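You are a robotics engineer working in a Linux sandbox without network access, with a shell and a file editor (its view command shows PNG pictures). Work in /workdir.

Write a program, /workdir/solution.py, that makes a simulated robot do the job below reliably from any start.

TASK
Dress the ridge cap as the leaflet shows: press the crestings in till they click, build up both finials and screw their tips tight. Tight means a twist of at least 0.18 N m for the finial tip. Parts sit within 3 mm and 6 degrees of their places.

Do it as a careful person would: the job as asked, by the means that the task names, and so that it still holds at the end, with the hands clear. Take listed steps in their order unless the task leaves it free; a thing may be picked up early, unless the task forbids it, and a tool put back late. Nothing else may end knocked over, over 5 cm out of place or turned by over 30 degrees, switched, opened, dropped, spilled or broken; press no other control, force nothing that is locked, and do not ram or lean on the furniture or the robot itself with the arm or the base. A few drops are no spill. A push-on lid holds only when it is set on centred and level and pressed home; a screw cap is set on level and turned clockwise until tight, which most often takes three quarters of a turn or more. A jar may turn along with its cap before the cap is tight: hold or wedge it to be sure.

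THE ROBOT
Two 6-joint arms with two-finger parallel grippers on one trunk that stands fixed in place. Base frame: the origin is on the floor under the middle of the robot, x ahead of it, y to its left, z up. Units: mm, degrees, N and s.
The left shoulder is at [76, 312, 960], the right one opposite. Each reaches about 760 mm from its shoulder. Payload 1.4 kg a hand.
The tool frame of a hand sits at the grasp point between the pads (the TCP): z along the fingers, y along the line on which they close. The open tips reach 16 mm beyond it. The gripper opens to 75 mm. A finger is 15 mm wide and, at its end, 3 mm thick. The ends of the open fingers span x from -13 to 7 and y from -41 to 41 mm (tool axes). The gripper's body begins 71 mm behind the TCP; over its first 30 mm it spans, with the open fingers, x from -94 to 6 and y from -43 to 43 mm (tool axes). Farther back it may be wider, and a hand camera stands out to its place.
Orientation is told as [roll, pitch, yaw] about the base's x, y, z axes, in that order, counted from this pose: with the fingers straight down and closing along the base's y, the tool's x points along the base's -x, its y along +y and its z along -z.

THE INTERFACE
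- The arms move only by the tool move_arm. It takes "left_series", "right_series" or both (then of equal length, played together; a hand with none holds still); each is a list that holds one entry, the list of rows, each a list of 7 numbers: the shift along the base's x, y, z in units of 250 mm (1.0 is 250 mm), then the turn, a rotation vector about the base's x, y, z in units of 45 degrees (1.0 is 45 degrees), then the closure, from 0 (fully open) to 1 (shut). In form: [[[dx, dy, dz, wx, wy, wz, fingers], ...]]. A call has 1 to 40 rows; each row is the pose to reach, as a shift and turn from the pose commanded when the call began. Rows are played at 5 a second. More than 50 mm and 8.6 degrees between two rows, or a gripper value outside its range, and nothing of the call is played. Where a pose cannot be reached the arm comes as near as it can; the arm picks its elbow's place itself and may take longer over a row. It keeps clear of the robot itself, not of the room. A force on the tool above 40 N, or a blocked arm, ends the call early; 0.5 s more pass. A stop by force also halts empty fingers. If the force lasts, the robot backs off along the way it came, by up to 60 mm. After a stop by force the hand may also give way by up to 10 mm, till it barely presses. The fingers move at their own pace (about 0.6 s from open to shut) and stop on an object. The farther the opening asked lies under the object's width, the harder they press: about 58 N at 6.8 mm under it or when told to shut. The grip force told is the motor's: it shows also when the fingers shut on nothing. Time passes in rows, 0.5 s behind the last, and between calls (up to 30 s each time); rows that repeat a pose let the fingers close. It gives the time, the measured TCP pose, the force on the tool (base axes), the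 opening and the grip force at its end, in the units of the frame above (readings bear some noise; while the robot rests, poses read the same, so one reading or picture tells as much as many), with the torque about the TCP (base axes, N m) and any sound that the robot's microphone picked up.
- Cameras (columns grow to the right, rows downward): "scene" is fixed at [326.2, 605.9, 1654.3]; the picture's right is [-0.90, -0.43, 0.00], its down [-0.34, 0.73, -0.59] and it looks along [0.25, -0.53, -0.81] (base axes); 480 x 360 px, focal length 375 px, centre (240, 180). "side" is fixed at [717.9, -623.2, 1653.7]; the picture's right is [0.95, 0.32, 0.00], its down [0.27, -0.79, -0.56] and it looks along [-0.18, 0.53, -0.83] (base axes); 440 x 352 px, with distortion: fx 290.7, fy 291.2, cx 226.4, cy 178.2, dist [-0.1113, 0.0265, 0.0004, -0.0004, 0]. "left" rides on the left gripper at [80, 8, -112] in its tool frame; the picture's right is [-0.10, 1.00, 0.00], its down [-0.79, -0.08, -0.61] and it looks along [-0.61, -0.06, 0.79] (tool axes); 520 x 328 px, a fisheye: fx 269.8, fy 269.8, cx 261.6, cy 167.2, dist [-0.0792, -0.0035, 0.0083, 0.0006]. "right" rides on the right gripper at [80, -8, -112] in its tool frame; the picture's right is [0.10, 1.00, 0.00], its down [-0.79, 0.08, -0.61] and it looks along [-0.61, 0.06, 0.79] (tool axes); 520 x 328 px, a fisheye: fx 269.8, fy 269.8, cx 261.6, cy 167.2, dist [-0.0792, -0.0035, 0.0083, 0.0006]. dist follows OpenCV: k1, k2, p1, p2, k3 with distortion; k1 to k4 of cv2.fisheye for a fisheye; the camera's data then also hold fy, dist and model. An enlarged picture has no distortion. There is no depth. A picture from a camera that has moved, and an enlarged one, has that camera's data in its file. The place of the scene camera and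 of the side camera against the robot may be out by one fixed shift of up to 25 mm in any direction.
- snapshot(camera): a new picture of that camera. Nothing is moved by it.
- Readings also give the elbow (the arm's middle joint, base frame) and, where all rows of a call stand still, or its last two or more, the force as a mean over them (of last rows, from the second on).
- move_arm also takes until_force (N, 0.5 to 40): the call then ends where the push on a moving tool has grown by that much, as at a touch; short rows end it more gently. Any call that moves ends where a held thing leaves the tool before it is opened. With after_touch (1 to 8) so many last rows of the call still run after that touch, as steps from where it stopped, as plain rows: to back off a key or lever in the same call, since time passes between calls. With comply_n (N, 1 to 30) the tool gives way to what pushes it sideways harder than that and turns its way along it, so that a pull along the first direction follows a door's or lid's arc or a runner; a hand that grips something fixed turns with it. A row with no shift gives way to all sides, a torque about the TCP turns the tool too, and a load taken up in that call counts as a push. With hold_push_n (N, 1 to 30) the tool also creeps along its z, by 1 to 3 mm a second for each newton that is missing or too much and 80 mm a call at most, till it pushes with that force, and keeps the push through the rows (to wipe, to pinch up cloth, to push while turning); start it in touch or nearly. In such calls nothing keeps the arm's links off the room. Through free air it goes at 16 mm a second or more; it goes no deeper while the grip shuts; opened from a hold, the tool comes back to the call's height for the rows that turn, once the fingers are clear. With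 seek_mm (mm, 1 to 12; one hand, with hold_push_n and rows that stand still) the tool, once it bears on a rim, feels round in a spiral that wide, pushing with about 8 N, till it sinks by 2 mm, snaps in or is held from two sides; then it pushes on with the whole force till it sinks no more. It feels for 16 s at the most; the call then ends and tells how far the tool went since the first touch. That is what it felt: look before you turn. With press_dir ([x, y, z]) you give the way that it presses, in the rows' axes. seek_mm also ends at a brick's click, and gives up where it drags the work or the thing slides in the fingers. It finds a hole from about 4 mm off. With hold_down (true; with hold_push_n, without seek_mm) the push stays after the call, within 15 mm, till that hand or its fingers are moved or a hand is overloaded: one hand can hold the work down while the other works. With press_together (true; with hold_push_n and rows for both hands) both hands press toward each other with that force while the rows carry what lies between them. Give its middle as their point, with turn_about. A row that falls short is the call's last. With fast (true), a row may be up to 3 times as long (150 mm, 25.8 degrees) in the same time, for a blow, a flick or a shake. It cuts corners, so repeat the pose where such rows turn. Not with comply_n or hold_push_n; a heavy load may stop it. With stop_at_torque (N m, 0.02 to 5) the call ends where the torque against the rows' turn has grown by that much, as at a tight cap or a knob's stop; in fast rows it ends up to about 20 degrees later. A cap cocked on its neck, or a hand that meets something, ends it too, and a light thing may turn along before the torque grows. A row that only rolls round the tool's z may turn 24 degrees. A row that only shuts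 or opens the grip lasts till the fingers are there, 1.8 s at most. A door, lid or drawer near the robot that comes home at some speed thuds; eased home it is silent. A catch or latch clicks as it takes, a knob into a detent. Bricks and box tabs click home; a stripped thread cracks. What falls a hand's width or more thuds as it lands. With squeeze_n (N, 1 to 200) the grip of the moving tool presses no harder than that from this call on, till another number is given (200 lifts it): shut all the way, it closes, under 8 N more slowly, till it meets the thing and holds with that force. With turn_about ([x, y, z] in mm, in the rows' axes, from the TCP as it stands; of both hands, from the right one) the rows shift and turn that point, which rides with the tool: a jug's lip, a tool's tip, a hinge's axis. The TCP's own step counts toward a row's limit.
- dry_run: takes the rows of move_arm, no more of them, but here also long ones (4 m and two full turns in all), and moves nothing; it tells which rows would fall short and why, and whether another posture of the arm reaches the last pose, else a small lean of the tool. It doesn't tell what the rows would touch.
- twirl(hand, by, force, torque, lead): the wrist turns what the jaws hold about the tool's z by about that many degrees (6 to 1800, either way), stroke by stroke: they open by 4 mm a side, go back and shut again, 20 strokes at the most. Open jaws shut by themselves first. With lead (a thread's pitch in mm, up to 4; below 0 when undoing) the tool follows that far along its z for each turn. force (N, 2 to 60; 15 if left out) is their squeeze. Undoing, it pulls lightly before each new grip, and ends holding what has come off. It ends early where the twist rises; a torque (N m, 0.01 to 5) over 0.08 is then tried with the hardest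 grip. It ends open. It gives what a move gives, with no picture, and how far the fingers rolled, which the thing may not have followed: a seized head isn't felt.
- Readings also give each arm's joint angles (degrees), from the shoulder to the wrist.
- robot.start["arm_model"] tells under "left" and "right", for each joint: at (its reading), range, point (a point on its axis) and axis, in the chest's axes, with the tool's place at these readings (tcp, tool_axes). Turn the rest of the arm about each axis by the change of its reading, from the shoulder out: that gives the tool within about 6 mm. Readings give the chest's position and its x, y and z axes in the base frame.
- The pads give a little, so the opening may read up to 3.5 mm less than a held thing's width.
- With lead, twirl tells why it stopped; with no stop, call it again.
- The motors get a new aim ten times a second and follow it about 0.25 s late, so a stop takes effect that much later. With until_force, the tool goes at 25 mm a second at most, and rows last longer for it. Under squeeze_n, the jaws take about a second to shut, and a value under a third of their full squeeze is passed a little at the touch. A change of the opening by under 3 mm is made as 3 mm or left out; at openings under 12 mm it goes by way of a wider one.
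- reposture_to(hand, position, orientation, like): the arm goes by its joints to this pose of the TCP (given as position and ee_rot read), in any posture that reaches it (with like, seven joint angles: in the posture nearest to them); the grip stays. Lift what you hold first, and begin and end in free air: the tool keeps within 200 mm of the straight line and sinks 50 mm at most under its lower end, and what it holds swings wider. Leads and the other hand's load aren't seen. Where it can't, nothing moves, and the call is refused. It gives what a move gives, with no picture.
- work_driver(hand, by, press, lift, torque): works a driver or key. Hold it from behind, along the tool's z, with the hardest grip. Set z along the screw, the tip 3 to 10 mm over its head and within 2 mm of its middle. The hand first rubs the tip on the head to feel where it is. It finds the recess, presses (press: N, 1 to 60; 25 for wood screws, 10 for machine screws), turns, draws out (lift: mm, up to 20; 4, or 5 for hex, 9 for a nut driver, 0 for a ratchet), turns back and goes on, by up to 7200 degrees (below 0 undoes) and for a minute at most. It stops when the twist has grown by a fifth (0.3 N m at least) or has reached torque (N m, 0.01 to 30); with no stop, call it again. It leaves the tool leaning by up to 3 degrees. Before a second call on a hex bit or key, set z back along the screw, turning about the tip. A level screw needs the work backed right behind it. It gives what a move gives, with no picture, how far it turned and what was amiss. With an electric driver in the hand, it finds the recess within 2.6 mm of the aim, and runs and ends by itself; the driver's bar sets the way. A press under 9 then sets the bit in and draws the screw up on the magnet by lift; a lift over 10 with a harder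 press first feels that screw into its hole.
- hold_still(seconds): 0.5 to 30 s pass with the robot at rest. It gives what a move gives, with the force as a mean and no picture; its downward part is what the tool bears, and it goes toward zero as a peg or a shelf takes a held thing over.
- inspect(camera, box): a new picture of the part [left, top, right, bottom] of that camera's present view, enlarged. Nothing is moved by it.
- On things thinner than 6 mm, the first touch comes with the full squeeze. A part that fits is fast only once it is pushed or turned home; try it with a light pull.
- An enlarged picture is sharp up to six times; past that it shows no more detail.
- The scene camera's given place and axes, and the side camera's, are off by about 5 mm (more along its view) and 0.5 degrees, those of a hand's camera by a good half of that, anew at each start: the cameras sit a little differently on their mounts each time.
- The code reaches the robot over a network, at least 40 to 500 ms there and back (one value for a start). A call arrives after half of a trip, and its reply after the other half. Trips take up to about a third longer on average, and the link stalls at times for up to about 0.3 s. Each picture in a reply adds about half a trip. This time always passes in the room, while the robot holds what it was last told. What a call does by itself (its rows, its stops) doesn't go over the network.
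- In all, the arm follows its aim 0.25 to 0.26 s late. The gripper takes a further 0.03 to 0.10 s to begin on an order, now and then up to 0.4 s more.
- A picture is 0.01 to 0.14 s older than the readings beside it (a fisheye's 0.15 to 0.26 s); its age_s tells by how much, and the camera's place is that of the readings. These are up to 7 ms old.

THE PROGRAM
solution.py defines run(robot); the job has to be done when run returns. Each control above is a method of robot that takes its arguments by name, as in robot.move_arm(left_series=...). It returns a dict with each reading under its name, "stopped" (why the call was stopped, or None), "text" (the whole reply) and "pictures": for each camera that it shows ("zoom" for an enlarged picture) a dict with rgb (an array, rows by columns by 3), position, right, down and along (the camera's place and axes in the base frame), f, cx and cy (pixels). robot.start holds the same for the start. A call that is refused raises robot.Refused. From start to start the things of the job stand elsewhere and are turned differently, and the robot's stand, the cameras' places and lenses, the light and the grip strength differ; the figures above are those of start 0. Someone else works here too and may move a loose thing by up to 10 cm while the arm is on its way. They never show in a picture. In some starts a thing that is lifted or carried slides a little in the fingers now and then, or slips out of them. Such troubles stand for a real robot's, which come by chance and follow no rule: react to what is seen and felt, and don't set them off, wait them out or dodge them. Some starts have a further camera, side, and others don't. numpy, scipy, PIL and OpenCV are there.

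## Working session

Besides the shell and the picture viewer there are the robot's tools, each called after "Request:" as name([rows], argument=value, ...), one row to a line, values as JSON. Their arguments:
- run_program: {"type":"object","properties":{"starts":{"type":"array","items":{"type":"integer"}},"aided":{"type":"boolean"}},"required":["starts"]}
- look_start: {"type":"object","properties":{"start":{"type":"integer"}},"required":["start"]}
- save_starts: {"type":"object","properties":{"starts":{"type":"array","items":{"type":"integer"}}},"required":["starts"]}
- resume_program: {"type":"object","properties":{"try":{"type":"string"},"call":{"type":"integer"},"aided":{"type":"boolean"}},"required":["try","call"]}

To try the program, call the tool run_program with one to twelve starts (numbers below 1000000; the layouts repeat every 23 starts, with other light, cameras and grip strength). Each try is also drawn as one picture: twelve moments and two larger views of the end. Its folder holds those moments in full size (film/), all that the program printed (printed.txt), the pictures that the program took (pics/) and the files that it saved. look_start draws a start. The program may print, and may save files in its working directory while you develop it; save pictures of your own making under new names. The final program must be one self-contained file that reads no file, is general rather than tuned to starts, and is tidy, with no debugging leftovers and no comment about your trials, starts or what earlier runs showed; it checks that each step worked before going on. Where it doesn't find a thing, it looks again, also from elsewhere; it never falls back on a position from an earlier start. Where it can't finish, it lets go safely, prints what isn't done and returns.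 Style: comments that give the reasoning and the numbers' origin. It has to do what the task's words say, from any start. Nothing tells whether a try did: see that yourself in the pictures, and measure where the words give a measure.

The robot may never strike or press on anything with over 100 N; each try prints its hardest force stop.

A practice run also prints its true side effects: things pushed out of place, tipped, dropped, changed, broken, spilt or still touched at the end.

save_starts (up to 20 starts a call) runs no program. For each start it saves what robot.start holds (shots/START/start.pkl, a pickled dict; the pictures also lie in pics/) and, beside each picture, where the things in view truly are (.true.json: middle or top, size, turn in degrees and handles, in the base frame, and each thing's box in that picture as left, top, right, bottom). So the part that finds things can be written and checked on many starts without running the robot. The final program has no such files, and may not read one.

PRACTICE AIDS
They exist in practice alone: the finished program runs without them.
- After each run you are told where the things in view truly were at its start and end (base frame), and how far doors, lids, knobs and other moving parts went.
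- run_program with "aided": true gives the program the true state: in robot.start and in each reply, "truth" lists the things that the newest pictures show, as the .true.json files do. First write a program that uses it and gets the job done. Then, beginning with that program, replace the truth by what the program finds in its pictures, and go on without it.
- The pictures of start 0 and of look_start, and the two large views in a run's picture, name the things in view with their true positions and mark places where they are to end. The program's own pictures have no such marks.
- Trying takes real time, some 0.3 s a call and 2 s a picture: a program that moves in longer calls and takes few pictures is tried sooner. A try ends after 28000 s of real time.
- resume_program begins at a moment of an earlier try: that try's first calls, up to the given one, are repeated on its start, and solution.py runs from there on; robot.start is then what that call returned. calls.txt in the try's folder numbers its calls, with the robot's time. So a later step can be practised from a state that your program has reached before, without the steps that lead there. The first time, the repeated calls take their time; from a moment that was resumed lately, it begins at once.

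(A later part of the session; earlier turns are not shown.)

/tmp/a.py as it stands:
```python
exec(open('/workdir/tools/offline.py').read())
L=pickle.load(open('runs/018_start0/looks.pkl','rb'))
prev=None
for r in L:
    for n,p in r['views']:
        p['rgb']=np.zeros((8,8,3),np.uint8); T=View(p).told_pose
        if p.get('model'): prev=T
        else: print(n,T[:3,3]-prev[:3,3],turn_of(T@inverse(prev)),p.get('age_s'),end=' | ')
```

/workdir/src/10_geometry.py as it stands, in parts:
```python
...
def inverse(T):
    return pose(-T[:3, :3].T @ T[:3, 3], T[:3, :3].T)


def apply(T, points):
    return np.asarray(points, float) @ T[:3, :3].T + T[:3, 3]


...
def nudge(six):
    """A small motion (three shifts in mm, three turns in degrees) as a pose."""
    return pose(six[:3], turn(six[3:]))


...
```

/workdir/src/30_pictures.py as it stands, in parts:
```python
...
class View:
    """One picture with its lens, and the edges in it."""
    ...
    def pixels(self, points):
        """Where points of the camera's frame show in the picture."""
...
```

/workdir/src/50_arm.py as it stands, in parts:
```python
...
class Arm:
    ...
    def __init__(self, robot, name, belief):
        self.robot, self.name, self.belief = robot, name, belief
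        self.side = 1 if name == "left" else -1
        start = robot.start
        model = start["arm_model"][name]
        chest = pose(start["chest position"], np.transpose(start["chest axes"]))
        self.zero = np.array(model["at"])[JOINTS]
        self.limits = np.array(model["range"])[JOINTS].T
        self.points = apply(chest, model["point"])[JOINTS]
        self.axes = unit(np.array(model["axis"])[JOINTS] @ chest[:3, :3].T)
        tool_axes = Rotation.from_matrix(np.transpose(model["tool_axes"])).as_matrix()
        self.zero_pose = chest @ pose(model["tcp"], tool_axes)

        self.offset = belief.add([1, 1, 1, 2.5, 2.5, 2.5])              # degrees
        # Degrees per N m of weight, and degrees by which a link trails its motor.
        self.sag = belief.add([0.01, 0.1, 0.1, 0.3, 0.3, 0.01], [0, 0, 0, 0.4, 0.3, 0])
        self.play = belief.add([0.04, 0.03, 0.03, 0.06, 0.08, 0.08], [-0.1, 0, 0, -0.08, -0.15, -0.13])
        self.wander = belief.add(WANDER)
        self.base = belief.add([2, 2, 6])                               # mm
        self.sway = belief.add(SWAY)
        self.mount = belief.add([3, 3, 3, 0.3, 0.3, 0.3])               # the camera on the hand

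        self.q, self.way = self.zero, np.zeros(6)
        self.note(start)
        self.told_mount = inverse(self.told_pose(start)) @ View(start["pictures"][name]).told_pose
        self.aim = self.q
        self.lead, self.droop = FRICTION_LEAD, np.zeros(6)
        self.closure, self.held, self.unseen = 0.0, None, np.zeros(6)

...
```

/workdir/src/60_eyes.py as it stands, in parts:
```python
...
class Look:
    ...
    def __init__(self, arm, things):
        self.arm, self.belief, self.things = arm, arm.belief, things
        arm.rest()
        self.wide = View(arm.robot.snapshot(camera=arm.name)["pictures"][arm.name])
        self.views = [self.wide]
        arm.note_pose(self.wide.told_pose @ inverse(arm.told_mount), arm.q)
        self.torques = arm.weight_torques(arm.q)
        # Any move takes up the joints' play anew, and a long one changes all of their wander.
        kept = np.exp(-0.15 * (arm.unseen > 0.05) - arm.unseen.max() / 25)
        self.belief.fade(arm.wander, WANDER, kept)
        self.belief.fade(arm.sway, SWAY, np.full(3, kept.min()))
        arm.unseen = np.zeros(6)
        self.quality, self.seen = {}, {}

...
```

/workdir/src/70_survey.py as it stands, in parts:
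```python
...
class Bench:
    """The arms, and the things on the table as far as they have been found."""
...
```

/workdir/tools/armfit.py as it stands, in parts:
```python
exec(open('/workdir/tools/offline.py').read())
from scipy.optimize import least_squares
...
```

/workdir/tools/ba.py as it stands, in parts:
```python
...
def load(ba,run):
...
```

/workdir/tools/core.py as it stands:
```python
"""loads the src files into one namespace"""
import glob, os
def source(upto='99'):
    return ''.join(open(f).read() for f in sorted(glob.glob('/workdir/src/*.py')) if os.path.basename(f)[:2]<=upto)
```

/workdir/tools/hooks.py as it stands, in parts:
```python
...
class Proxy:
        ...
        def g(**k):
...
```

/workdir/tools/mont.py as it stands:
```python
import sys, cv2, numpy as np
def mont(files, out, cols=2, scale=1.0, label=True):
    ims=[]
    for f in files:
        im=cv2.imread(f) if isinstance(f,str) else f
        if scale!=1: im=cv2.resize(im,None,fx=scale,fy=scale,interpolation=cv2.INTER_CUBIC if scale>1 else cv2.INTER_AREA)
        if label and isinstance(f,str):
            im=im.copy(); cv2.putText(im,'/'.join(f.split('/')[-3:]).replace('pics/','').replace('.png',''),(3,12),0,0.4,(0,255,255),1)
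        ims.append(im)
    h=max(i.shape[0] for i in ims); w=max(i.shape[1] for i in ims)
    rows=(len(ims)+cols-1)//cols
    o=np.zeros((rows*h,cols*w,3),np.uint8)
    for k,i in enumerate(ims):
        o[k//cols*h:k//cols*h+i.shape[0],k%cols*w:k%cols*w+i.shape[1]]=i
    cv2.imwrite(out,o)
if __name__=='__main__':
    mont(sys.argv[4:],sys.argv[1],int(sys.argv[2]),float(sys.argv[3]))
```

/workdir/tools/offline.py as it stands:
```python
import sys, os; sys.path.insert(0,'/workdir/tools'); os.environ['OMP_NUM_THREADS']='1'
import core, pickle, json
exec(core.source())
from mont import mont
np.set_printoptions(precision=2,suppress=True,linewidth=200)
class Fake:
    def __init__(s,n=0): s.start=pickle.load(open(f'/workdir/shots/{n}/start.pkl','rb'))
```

Request:
run_program(starts=[0], aided=true)

```text
start 0: the program ran to its end; ended at 85 s after 81 calls; force stops 0; side effects: ridge lily1 is still touched; picture: runs/018_start0/film.png
truly, at the start (base frame, mm): end hood middle [773.0, 346.0, 767.0], turned 68.0 degrees; weather washer middle [454.0, 254.0, 744.0], turned 76.0 degrees; finial pedestal middle [571.0, 234.0, 758.0], turned 84.0 degrees; finial globe middle [560.0, 321.0, 762.0], turned 56.0 degrees; finial collar middle [453.0, 318.0, 746.0], turned 77.0 degrees; end hood middle [676.0, -370.0, 767.0], turned -94.0 degrees; weather washer middle [650.0, -468.0, 744.0], turned -98.0 degrees; finial pedestal middle [459.0, -441.0, 758.0], turned -117.0 degrees; finial globe middle [574.0, -339.0, 762.0], turned -76.0 degrees; finial collar middle [494.0, -323.0, 746.0], turned -77.0 degrees; lily cresting middle [527.0, 68.0, 793.0], turned -97.0 degrees; clover cresting middle [518.0, -4.0, 783.0], turned -97.0 degrees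; ring cresting middle [536.0, 139.0, 774.0], turned -97.0 degrees; finial tip middle [538.0, 441.0, 779.0], turned -117.0 degrees; lily cresting middle [514.0, -238.0, 793.0], turned -99.0 degrees; clover cresting middle [537.0, -96.0, 783.0], turned -99.0 degrees
truly, at the end (base frame, mm): end hood middle [773.0, 346.0, 767.0], turned 68.0 degrees; weather washer middle [454.0, 254.0, 744.0], turned 76.0 degrees; finial pedestal middle [571.0, 234.0, 758.0], turned 84.0 degrees; finial globe middle [560.0, 321.0, 762.0], turned 56.0 degrees; finial collar middle [453.0, 318.0, 746.0], turned 77.0 degrees; end hood middle [676.0, -370.0, 767.0], turned -94.0 degrees; weather washer middle [650.0, -468.0, 744.0], turned -98.0 degrees; finial pedestal middle [459.0, -441.0, 758.0], turned -117.0 degrees; finial globe middle [574.0, -339.0, 762.0], turned -76.0 degrees; finial collar middle [494.0, -323.0, 746.0], turned -77.0 degrees; lily cresting middle [527.0, 68.0, 793.0], turned -97.0 degrees; clover cresting middle [518.0, -4.0, 783.0], turned -97.0 degrees; ring cresting middle [536.0, 139.0, 774.0], turned -97.0 degrees; finial tip middle [538.0, 441.0, 779.0], turned -117.0 degrees; lily cresting middle [511.0, -239.0, 816.0], turned -99.0 degrees; clover cresting middle [537.0, -97.0, 783.0], turned -100.0 degrees
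```

```bash
cd /workdir; sed -n '/CHECKPOINT survey/,$p' runs/018_start0/log.txt | cut -c1-200; sed -i 's/017/018/' /tmp/a.py; python3 /tmp/a.py
```

```text
[60 67s] CHECKPOINT survey 60
[60 68s] PLAN lily right 0.62 lean 52.5 [ 509.49 -233.66  759.65] [663.54 -69.7  789.3 ]
[63 73s]   fit r [63] d [ 0.65 -1.04  0.31] [ 0.05 -0.06 -0.09] ridge:0.68/177 clover:0.67/129 hood:0.78/59 globe:0.82/51 lily:0.69/119 tip:0.93/61 washer:0.86/27 ring:0.75/109
[64 74s]   fit r [64] d [ 0.02 -0.18 -0.03] [-0.   -0.02  0.03] ridge:0.67/329 hood:0.84/104 globe:0.90/50 lily:0.53/297 ring:0.83/117
[67 76s]   fit r [67] d [-0.17  0.51  0.44] [0.02 0.03 0.25] ridge:0.69/184 clover:0.75/136 hood:0.75/54 globe:0.83/50 lily:0.71/165 pedestal:1.00/6 tip:0.90/64 washer:0.79/26 ring:0.88/120 collar:0.8
[68 77s]   fit r [68] d [-0.02 -0.09 -0.06] [-0.01  0.04  0.02] ridge:0.69/312 hood:0.83/96 globe:0.89/67 lily:0.56/288 ring:0.77/144 collar:0.93/17
[69 78s]   settle [-0.26  0.94 -1.39 -0.08 -0.2   0.3 ] -> [ 0.75 -1.   -0.89 -0.36 -0.59 -0.63] tries 1 J3 129
[71 79s]   fit r [71] d [-0.52 -0.38 -0.2 ] [-0.04  0.13  0.02] ridge:0.69/184 hood:0.92/11 clover:0.75/139 hood:0.78/53 globe:0.77/50 lily:0.76/165 tip:0.91/64 washer:0.84/26 ring:0.84/119 collar:0.8
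[72 80s]   fit r [72] d [ 0.01 -0.08 -0.01] [0.   0.02 0.  ] ridge:0.71/304 hood:0.81/96 globe:0.85/68 lily:0.60/294 ring:0.78/138 collar:0.89/18
[76 83s]   settle [ 0.57 -1.42 -5.29 -0.36 -0.65 -0.61] -> [ 0.21  0.32 -0.54 -0.21 -0.58  0.04] tries 4 J3 129
[80 88s]   fit r [80] d [0.23 0.35 0.21] [ 0.08  0.01 -0.  ] ridge:0.78/163 hood:0.74/9 clover:0.75/134 hood:0.79/54 globe:0.81/51 pedestal:1.00/6 tip:0.95/61 washer:0.85/27 ring:0.72/113 collar:0.87/
[80 88s]   fit r [80] d [-0.01  0.    0.  ] [ 0.  0. -0.] lily:0.72/157
[81 89s]   fit r [81] d [0.08 0.01 0.03] [-0.01  0.04 -0.02] ridge:0.72/236 hood:0.86/92 globe:0.88/84 ring:0.67/146 collar:0.64/33 lily:0.73/263
[81 89s]  tool [ 500.91 -233.67  848.44]  F [-1.0, -0.6, 0.3] w 20.9 58.0 lag [ 0.1  -0.09 -0.3   0.14  0.05  0.  ]
[81 89s] in hand [[-0.    0.61 -0.79 48.2 ]
 [ 1.    0.    0.   -0.  ]
 [ 0.   -0.79 -0.61 45.22]
 [ 0.    0.    0.    1.  ]] [[ 0.01  0.62 -0.78 48.32]
 [ 1.   -0.01  0.   -0.03]
 [-0.   -0.78 -0.62 45.91]
 [ 0.    0.    0.    1.  ]] (array([-4.65,  4.46, -1.03]), {'name': 'lily cresting', 'centre': [511.0, -239.0, 816.0], 'size': [48.0, 14.0, 94.0], 'yaw': -99.0, 'tilt': 1, 'foot_top_z': [768.0, 863.0]
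[81 89s] CHECKPOINT held 81
5 [0. 0. 0.] [0. 0. 0.] 0.166 | 6 [0. 0. 0.] [-0. -0.  0.] 0.175 | 11 [0. 0. 0.] [-0. -0.  0.] 0.179 | 13 [0. 0. 0.] [-0.   -0.01  0.  ] 0.173 | 14 [0. 0. 0.] [-0.   -0.01  0.  ] 0.181 | 15 [ 0.  -0.1  0. ] [-0.   -0.01  0.  ] 0.187 | 17 [ 0.  -0.1  0. ] [-0.01 -0.01  0.  ] 0.161 | 18 [ 0.  -0.1  0. ] [-0.01 -0.01  0.  ] 0.186 | 23 [0. 0. 0.] [0. 0. 0.] 0.188 | 25 [0. 0. 0.] [-0.   -0.   -0.01] 0.172 | 26 [0. 0. 0.] [-0.   -0.   -0.01] 0.178 | 30 [0. 0. 0.] [ 0. -0. -0.] 0.173 | 39 [0. 0. 0.] [-0.  0. -0.] 0.2 | 40 [ 0.   0.  -0.1] [-0.    0.01 -0.  ] 0.21 | 42 [0. 0. 0.] [-0.  0. -0.] 0.198 | 43 [0. 0. 0.] [-0.    0.01 -0.  ] 0.193 | 44 [0. 0. 0.] [-0.    0.02  0.  ] 0.205 | 45 [0. 0. 0.] [-0.01  0.02  0.  ] 0.2 | 46 [-0.1  0.   0. ] [-0.01  0.03  0.  ] 0.192 | 47 [-0.1  0.  -0.1] [-0.01  0.03 -0.  ] 0.194 | 48 [-0.1  0.  -0.1] [-0.01  0.03 -0.  ] 0.219 | 49 [-0.1  0.  -0.1] [-0.01  0.04 -0.  ] 0.198 | 64 [0. 0. 0.] [-0. -0.  0.] 0.196 | 68 [0. 0. 0.] [ 0. -0.  0.] 0.209 | 72 [0.  0.  0.1] [-0. -0. -0.] 0.191 | 81 [0.1 0.  0. ] [-0. -0. -0.] 0.212 | 
```

```bash
cd /workdir; R=runs/018_start0; python3 tools/mont.py v/m.png 3 1.2 $R/o0081.jpg $R/pics/$(ls $R/pics | grep zoom.png | tail -1) $R/o0072.jpg; cp $R/o0080.jpg v/n.jpg
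```

```text
(no output)
```

View /workdir/v/m.png

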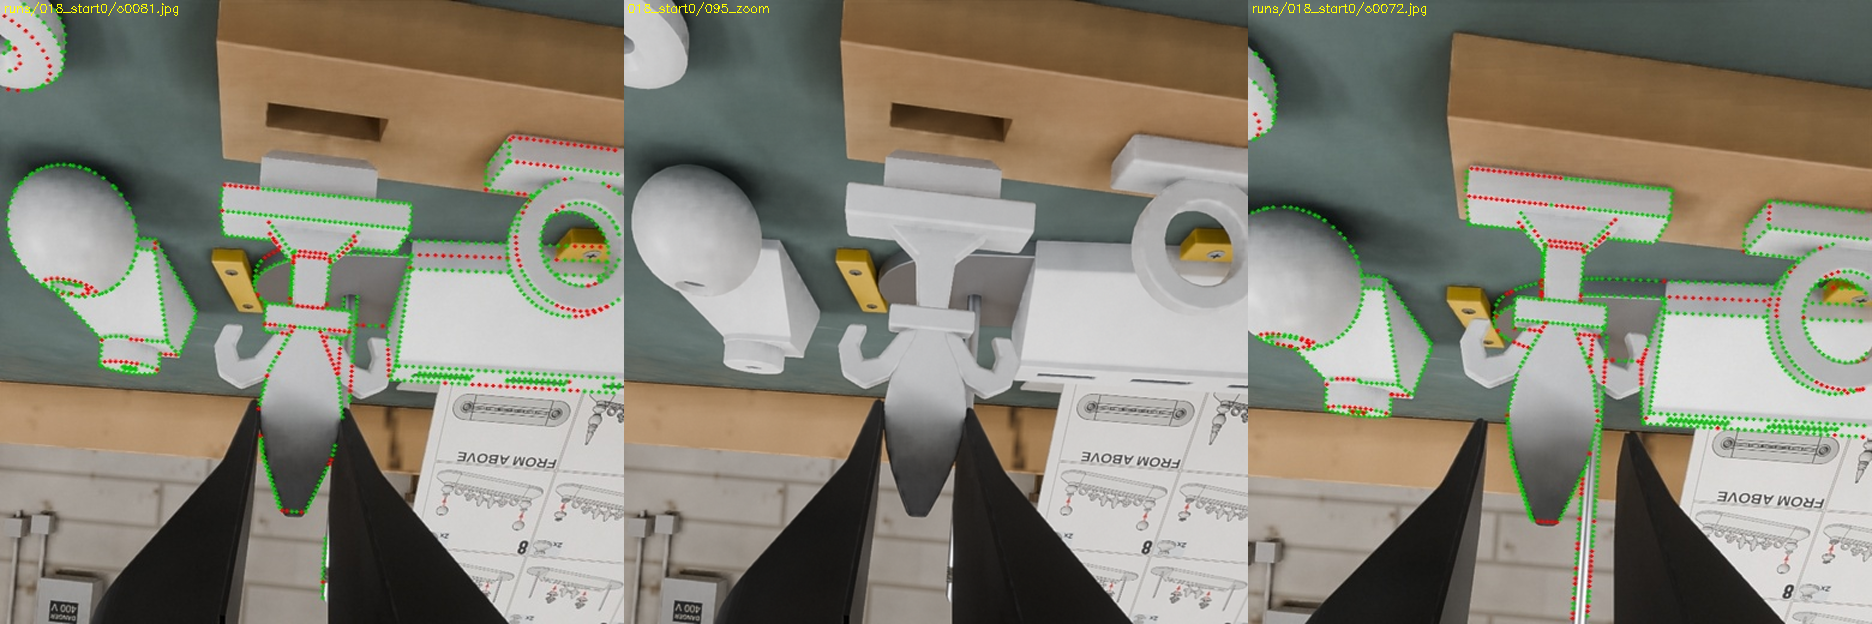

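View /workdir/v/n.jpg

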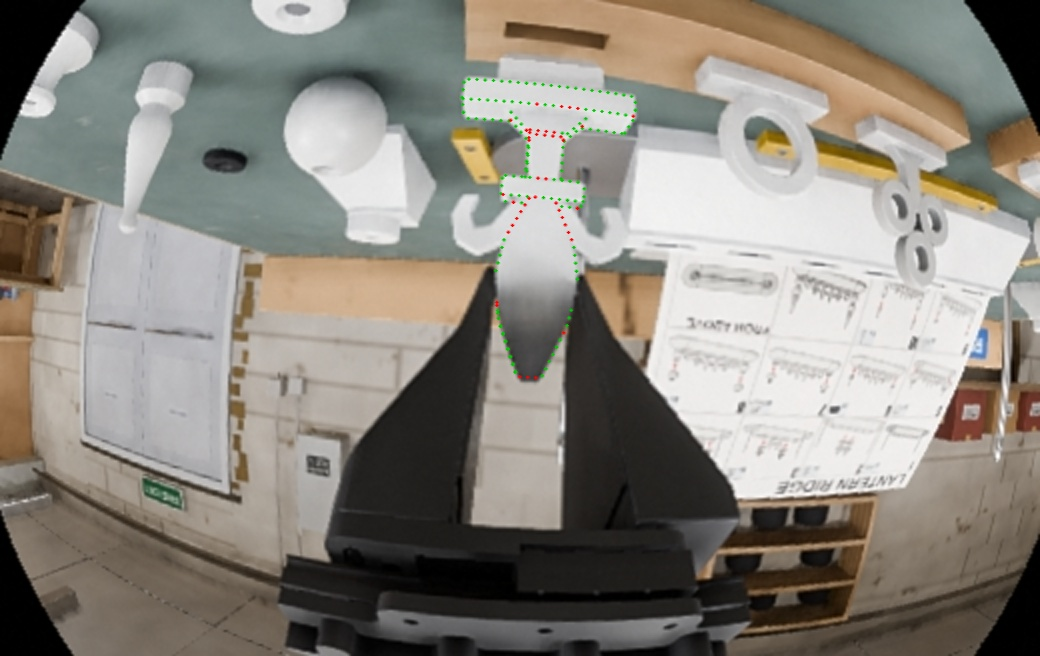

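```bash
cd /workdir; cat > tools/recs.py <<'E'
exec(open('/workdir/tools/offline.py').read())
import glob
def pics_of(run):
    """call number -> picture file"""
    calls=[l.split() for l in open(run+'/calls.txt')]; ns=[int(c[0]) for c in calls if c[-1] in('snapshot','inspect')]
    fs=[f for f in sorted(glob.glob(run+'/pics/*.png'),key=lambda f:int(os.path.basename(f).split('_')[0])) if not os.path.basename(f).startswith('000_')]
    return dict(zip(ns[-len(fs):],fs))
def bench_of(run):
    f=Fake(); f.start=pickle.load(open(run+'/start.pkl','rb')); return Bench(f)
def rec_scene(b,r):
    """camera pose and things (kind, pose in camera frame) of a recorded fit"""
    a=b.arms[r['arm']!='left']; m=r['mean']; hand=inverse(r['told_mount']@nudge(m[a.mount])); room=hand@inverse(r['tool'])
    return [(k,(hand if h else room)@g@nudge(m[s]),h) for k,s,g,h,t in r['things'] if h in(None,r['arm'])]
def view_of(P,n,p): return View(dict(p,rgb=cv2.imread(P[n])[...,::-1].copy()))
def rectify(v,T,y,x0,x1,z0,z1,s=10):
    X,Z=np.meshgrid(np.arange(x0,x1,1/s),np.arange(z1,z0,-1/s)); Y=y(X,Z) if callable(y) else np.full_like(X,y)
    at=v.pixels(apply(T,np.stack([X,Y,Z],-1))).astype(np.float32); im=cv2.remap(v.rgb[...,::-1],at[...,0],at[...,1],cv2.INTER_CUBIC).copy()
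    for x in range(x0,x1,5):
        for z in range(z0,z1,5): cv2.circle(im,((x-x0)*s,(z1-z)*s),1,(0,0,255) if x%10==0 and z%10==0 else (255,0,0),-1)
    for x in range(x0,x1,10): cv2.putText(im,str(x),((x-x0)*s,12),0,.4,(0,0,255))
    for z in range(z0,z1,10): cv2.putText(im,str(z),(0,(z1-z)*s),0,.4,(0,0,255))
    return im
E
cat > /tmp/a.py <<'E'
exec(open('/workdir/tools/recs.py').read())
run='runs/018_start0'; P=pics_of(run); b=bench_of(run); r=pickle.load(open(run+'/looks.pkl','rb'))[-1]
v=view_of(P,*r['views'][0]); T=[T for k,T,h in rec_scene(b,r) if h][0]; s=np.sign(inverse(T)[1,3]); print(s)
mont([rectify(v,T,2.85*s,-30,30,0,90),rectify(v,T,3.9*s,-30,30,-20,10,15)],'v/m.png',2)
E
python3 /tmp/a.py
```

```text
1.0
```

View /workdir/v/m.png

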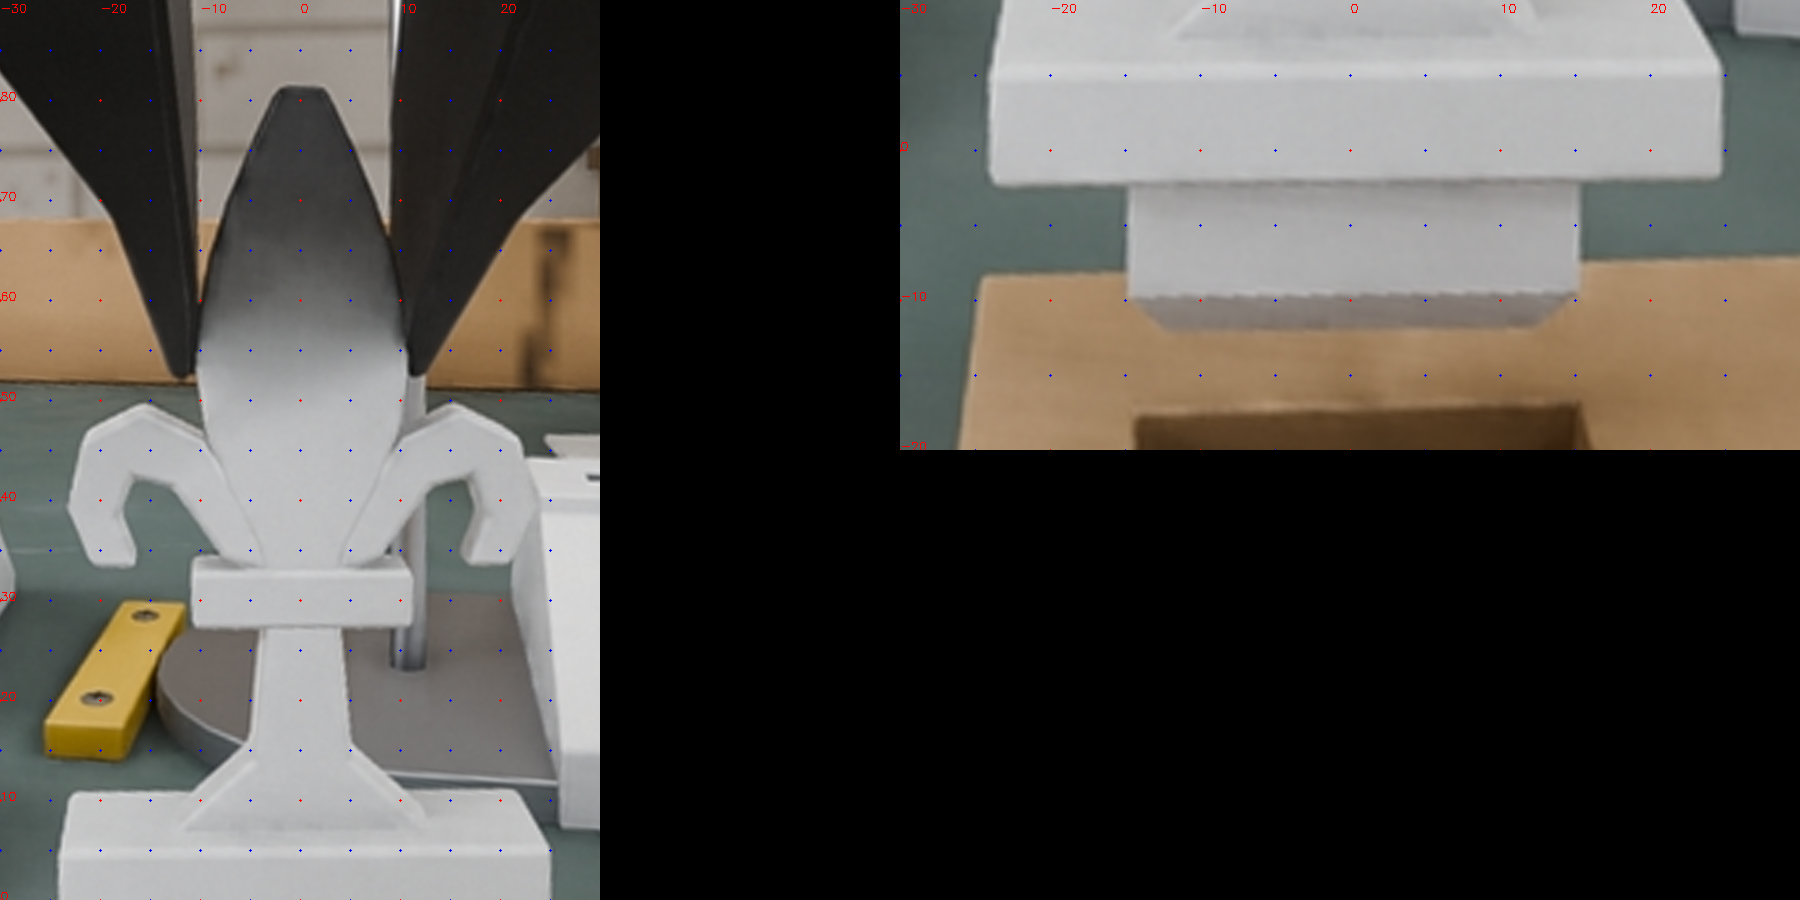

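```bash
cd /workdir && wc -l src/*.py tools/*.py && cat src/10_geometry.py src/20_shapes.py
```

```text
     9 src/00_head.py
   156 src/10_geometry.py
    95 src/20_shapes.py
   137 src/30_pictures.py
    57 src/40_belief.py
   252 src/50_arm.py
   182 src/60_eyes.py
    80 src/65_room.py
   185 src/70_survey.py
    69 src/75_plans.py
    33 src/80_skills.py
    33 tools/armfit.py
   114 tools/ba.py
     4 tools/core.py
    42 tools/devbase.py
    16 tools/e1.py
    23 tools/e2.py
    20 tools/e3.py
     6 tools/ed.py
    76 tools/fitfinger.py
   136 tools/geo.py
   102 tools/hooks.py
    33 tools/kin.py
    17 tools/mont.py
     7 tools/offline.py
    13 tools/plot.py
    22 tools/recs.py
    50 tools/shapes0.py
     8 tools/x1.py
    21 tools/x2.py
    15 tools/x3.py
     6 tools/x4.py
  2019 total

# ---------------------------------------------------------------- geometry

UP = np.array([0.0, 0.0, 1.0])


def unit(v):
    v = np.asarray(v, float)
    return v / (np.linalg.norm(v, axis=-1, keepdims=True) + 1e-12)


def turn(degrees):
    """The rotation matrix of a rotation vector given in degrees."""
    return cv2.Rodrigues(np.radians(np.asarray(degrees, float)))[0]


def turn_of(R):
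    """The rotation vector, in degrees, of a rotation matrix."""
    return Rotation.from_matrix(R[:3, :3]).as_rotvec(degrees=True)


def pose(place=(0, 0, 0), R=np.eye(3)):
    T = np.eye(4)
    T[:3, :3], T[:3, 3] = R, place
    return T


def inverse(T):
    return pose(-T[:3, :3].T @ T[:3, 3], T[:3, :3].T)


def apply(T, points):
    return np.asarray(points, float) @ T[:3, :3].T + T[:3, 3]


def standing(x, y, z, yaw=0.0):
    return pose((x, y, z), turn((0, 0, yaw)))


def raised(T, height):
    return pose((0, 0, height)) @ T


def nudge(six):
    """A small motion (three shifts in mm, three turns in degrees) as a pose."""
    return pose(six[:3], turn(six[3:]))


def between(A, B, share):
    """The pose that lies that share of the straight way from A to B."""
    return pose(A[:3, 3] + share * (B[:3, 3] - A[:3, 3]),
                turn(share * turn_of(B @ inverse(A))) @ A[:3, :3])


def wrap(angle, period=360.0):
    return (angle + period / 2) % period - period / 2


def heading(v):
    return np.degrees(np.arctan2(v[1], v[0]))


def angle_between(a, b):
    return np.degrees(np.arccos(np.clip(unit(a) @ unit(b), -1, 1)))


def hand_axes(lean, bearing):
    """Tool axes with the fingers leaning out from straight down toward a bearing."""
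    return turn((0, 0, bearing)) @ turn((0, -lean, 0)) @ np.diag([-1.0, 1.0, -1.0])


# A piece is a closed mesh: (corners, triangles).

def loft(rings):
    """Joins rings of equally many corners, counter-clockwise and from the bottom up."""
    rings = np.array(rings, float)
    m, n = rings.shape[:2]
    this = np.arange(m * n).reshape(m, n)
    next_ = np.roll(this, -1, 1)
    triangles = [np.stack([this[:-1], next_[:-1], next_[1:]], -1).reshape(-1, 3),
                 np.stack([this[:-1], next_[1:], this[1:]], -1).reshape(-1, 3),
                 np.c_[np.full(n, m * n), next_[0], this[0]],
                 np.c_[np.full(n, m * n + 1), this[-1], next_[-1]]]
    corners = np.vstack([rings.reshape(-1, 3), rings[0].mean(0), rings[-1].mean(0)])
    return corners, np.vstack(triangles)


def lathe(profile, sides=32):
    """A turned piece from its (radius, height) profile."""
    a = np.arange(sides) * 2 * np.pi / sides
    return loft([np.c_[r * np.cos(a), r * np.sin(a), np.full(sides, z)] for r, z in profile])


def plate(outline, thickness):
    """A flat piece in the x-z plane from its counter-clockwise outline."""
    return loft([[(x, y, z) for x, z in outline] for y in (thickness / 2, -thickness / 2)])


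def block(*levels):
    """A piece from rectangles (x from, x to, y from, y to, z), from the bottom up."""
    return loft([[(x0, y0, z), (x1, y0, z), (x1, y1, z), (x0, y1, z)]
                 for x0, x1, y0, y1, z in levels])


def hoop(x, z, inner, outer, thickness, sides=24):
    """A flat ring in the x-z plane."""
    half = thickness / 2
    corners, triangles = lathe([(inner, -half), (outer, -half), (outer, half), (inner, half),
                                (inner, -half)], sides)
    corners = corners[:4 * sides]
    return (np.c_[corners[:, 0] + x, -corners[:, 2], corners[:, 1] + z],
            triangles[:-2 * sides] % (4 * sides))


def moved(piece, T):
    return apply(T, piece[0]), piece[1]


class Shape:
    """Pieces joined into one mesh that knows its edges.

    tone, for all pieces or for each, is 1 for one that is mostly brighter than what lies behind
    it, -1 for a dark one and 0 for a grey one.
    """

    def __init__(self, pieces, tone=1):
        first = np.cumsum([0] + [len(corners) for corners, _ in pieces])
        self.corners = np.vstack([corners for corners, _ in pieces])
        self.triangles = np.vstack([tri + k for (_, tri), k in zip(pieces, first)])
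        t = self.corners[self.triangles]
        self.normals = unit(np.cross(t[:, 1] - t[:, 0], t[:, 2] - t[:, 0]))
        sides = np.stack([self.triangles, np.roll(self.triangles, -1, 1)], -1).reshape(-1, 2)
        sides = np.sort(sides, 1)
        order = np.lexsort(sides.T)
        self.edges = sides[order[::2]]
        self.faces_at = (order // 3).reshape(-1, 2)
        self.tone = np.repeat(np.broadcast_to(tone, len(pieces)), np.diff(first))[self.edges[:, 0]]
        # Flatter folds than this give no step in the shading that could be measured.
        self.creased = self.normals[self.faces_at].prod(1).sum(1) < np.cos(np.radians(28))
        self.middle = (self.corners.min(0) + self.corners.max(0)) / 2
        self.radius = np.linalg.norm(self.corners - self.middle, axis=1).max()

    def cloud(self, spacing=4.0):
        """Points all over the surface, about that far apart."""
        points = []
        for a, b, c in self.corners[self.triangles]:
            n = 1 + int(max(np.linalg.norm([a - b, b - c, c - a], axis=1)) / spacing)
            i, j = np.tril_indices(n + 1)
            points.append(a + np.outer(i, b - a) / n + np.outer(j, c - b) / n)
        points = np.vstack(points)
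        return points[np.unique(points // spacing, axis=0, return_index=True)[1]]

    def facing(self, T):
        """Which triangles face a camera in whose frame the shape stands at T."""
        to_eye = inverse(T)[:3, 3] - self.corners[self.triangles[:, 0]]
        return (to_eye * self.normals).sum(1) > 0

# ---------------------------------------------------------------- the kit and the hand
# Lengths in mm, measured from enlarged pictures. A part's origin is the middle of the face that
# it stands on.

TABLE = 740.0        # only a first guess: each arm's height over the table is measured
RACK_TOP = 20.0      # heights over the table ...
RIDGE_TOP = 49.3
PLATE_TOP = 7.0      # ... of the plate that carries the rods
ROD_TOP = 177.6
ROD_X = 177.8        # along the ridge from its middle
SLOT_PITCH = 50.0
TENON = 14.0         # how far a cresting reaches below its foot

HEIGHT = dict(hood=54, washer=8, pedestal=36, globe=44, collar=12, tip=79, lily=80, clover=62,
              ring=43)
CRESTINGS = ("lily", "clover", "ring")                                 # from the middle outward
FINIAL = ("hood", "washer", "pedestal", "globe", "collar", "tip")      # from the bottom up


def bored(profile, mouth=7.1):
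    """A turned part with the countersunk mouth of its bore on top."""
    top = profile[-1][1]
    return lathe(profile + [(mouth, top), (4.5, top - mouth + 4.4), (4.5, top - mouth + 2)])


def hood_pieces():
    """Half a cone with a straight flat end; +x points to the round side."""
    def level(r, z):
        round_side = [(r * np.cos(a), r * np.sin(a), z) for a in np.radians(np.linspace(-90, 90, 17))]
        return round_side + [(-25.1, r, z), (-25.1, -r, z)]
    return [loft([level(54.9, 0), level(54.9, 5.4), level(15.6, 40.7)]),
            bored([(16.8, 39.7), (16.8, 54)], 4.8)]


def cresting_pieces(kind):
    def mirrored(half):
        return plate(half + [(-x, z) for x, z in half[::-1]], 5.7)
    pieces = [block((-24, 24, -7, 7, 0), (-24, 24, -7, 7, 6.5))]
    if kind == "ring":
        return pieces + [hoop(0, 24.2, 11.5, 18.5, 5.0)]
    pieces += [mirrored([(12, 6), (4.7, 14.2)]), mirrored([(4.7, 13), (4.7, 30)])]
    if kind == "clover":
        return pieces + [hoop(x, z, 4.9, 11, 5.7) for x, z in ((12, 33.2), (-12, 33.2), (0, 51.2))]
    return pieces + [block((-11, 11, -3.7, 3.7, 27.4), (-11, 11, -3.7, 3.7, 32.8)),
                     mirrored([(3.1, 32.3), (9.1, 44.6), (10.9, 54.9), (8.9, 65.8), (3.1, 80)])]


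def ridge_pieces():
    """The ridge cap along x, with its base plate, its two rods and the mouths of its slots."""
    half_round = [(178 + 53.8 * np.cos(a), 53.8 * np.sin(a))
                  for a in np.radians(np.linspace(-90, 90, 17))]
    base = half_round + [(-x, -y) for x, y in half_round]
    pieces = [loft([[(x, y, z) for x, y in base] for z in (0, PLATE_TOP)]),
              block(*[(-151.8, 151.8, -w, w, z) for w, z in ((55.1, 7), (55.1, 13.6), (17.9, RIDGE_TOP))])]
    rod = lathe([(3.7, 6), (3.7, 166.7), (3.3, 166.9), (3.3, 174.3), (1.9, ROD_TOP)], 16)
    pieces += [moved(rod, standing(x, 0, 0)) for x in (-ROD_X, ROD_X)]
    for x in (np.arange(6) - 2.5) * SLOT_PITCH:
        pieces.append(block(*[(x - 15.3, x + 15.3, -4.3, 4.3, RIDGE_TOP + z) for z in (-1, 0.01)]))
    return pieces


SHAPES = {kind: Shape(cresting_pieces(kind)) for kind in CRESTINGS}
SHAPES.update(
    ridge=Shape(ridge_pieces(), tone=[0, 1, 0, 0] + 6 * [-1]),
    hood=Shape(hood_pieces()),
    washer=Shape([bored([(16.2, 0), (17.1, 0.9), (17.1, 7.1), (16.2, 8)])], tone=-1),
    pedestal=Shape([bored([(24.1, 0), (24.1, 9), (15.8, 15), (12.1, 19.1), (10.5, 29.1), (13.2, 31.8),
                           (13.7, 36)])]),
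    globe=Shape([bored([(24.1 * np.cos(a), 22 + 24.1 * np.sin(a))
                        for a in np.linspace(-1, 1, 15) * np.arcsin(22 / 24.1)])]),
    collar=Shape([bored([(14.2, 0), (17.1, 2.6), (17.1, 8.7), (14.2, 12)])]),
    tip=Shape([lathe([(14.1, 0), (14.1, 14.9), (8.6, 19.9), (11.9, 30.4), (3.6, 70.2), (4.7, 73.2),
                      (4.7, 76.9), (3.4, 79)])]))

# A finger's cross-sections in the tool's frame, from its root to its end:
# z, x of the upper and the lower edge, y of the pad, y of the back at the lower and the upper edge.
FINGER = np.array([(-66, -84.0, 5.2, 2.7, 28.6, 16), (-47, -50.5, 6.8, 2.2, 22.1, 11),
                   (-28, -39.1, 6.9, 1.2, 14.0, 7), (-12, -29.1, 6.6, 0.9, 7.6, 5),
                   (1, -17.4, 6.4, 0.1, 5.4, 3.5), (8, -11.2, 6.6, 0.1, 4.1, 3),
                   (15.5, -4.5, 6.3, 0.1, 2.9, 2)])


def finger_shape(side, margin=0.0):
    rings = np.array([[(upper - margin, pad - margin, z), (lower + margin, pad - margin, z),
                       (lower + margin, back + margin, z), (upper - margin, thin + margin, z)]
                      for z, upper, lower, pad, back, thin in FINGER])
    rings[-1, :, 2] += margin
    return Shape([loft(rings if side > 0 else rings[:, ::-1] * (1, -1, 1))], tone=-1)


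FINGERS = {side: finger_shape(side) for side in (1, -1)}
# As screens the fingers are taken a little larger, so that their edges aren't taken for a part's.
FINGER_SCREENS = {side: finger_shape(side, 0.8) for side in (1, -1)}
PALM = Shape([block((-94, 8, -62, 62, -101), (-94, 8, -62, 62, -62))])
```

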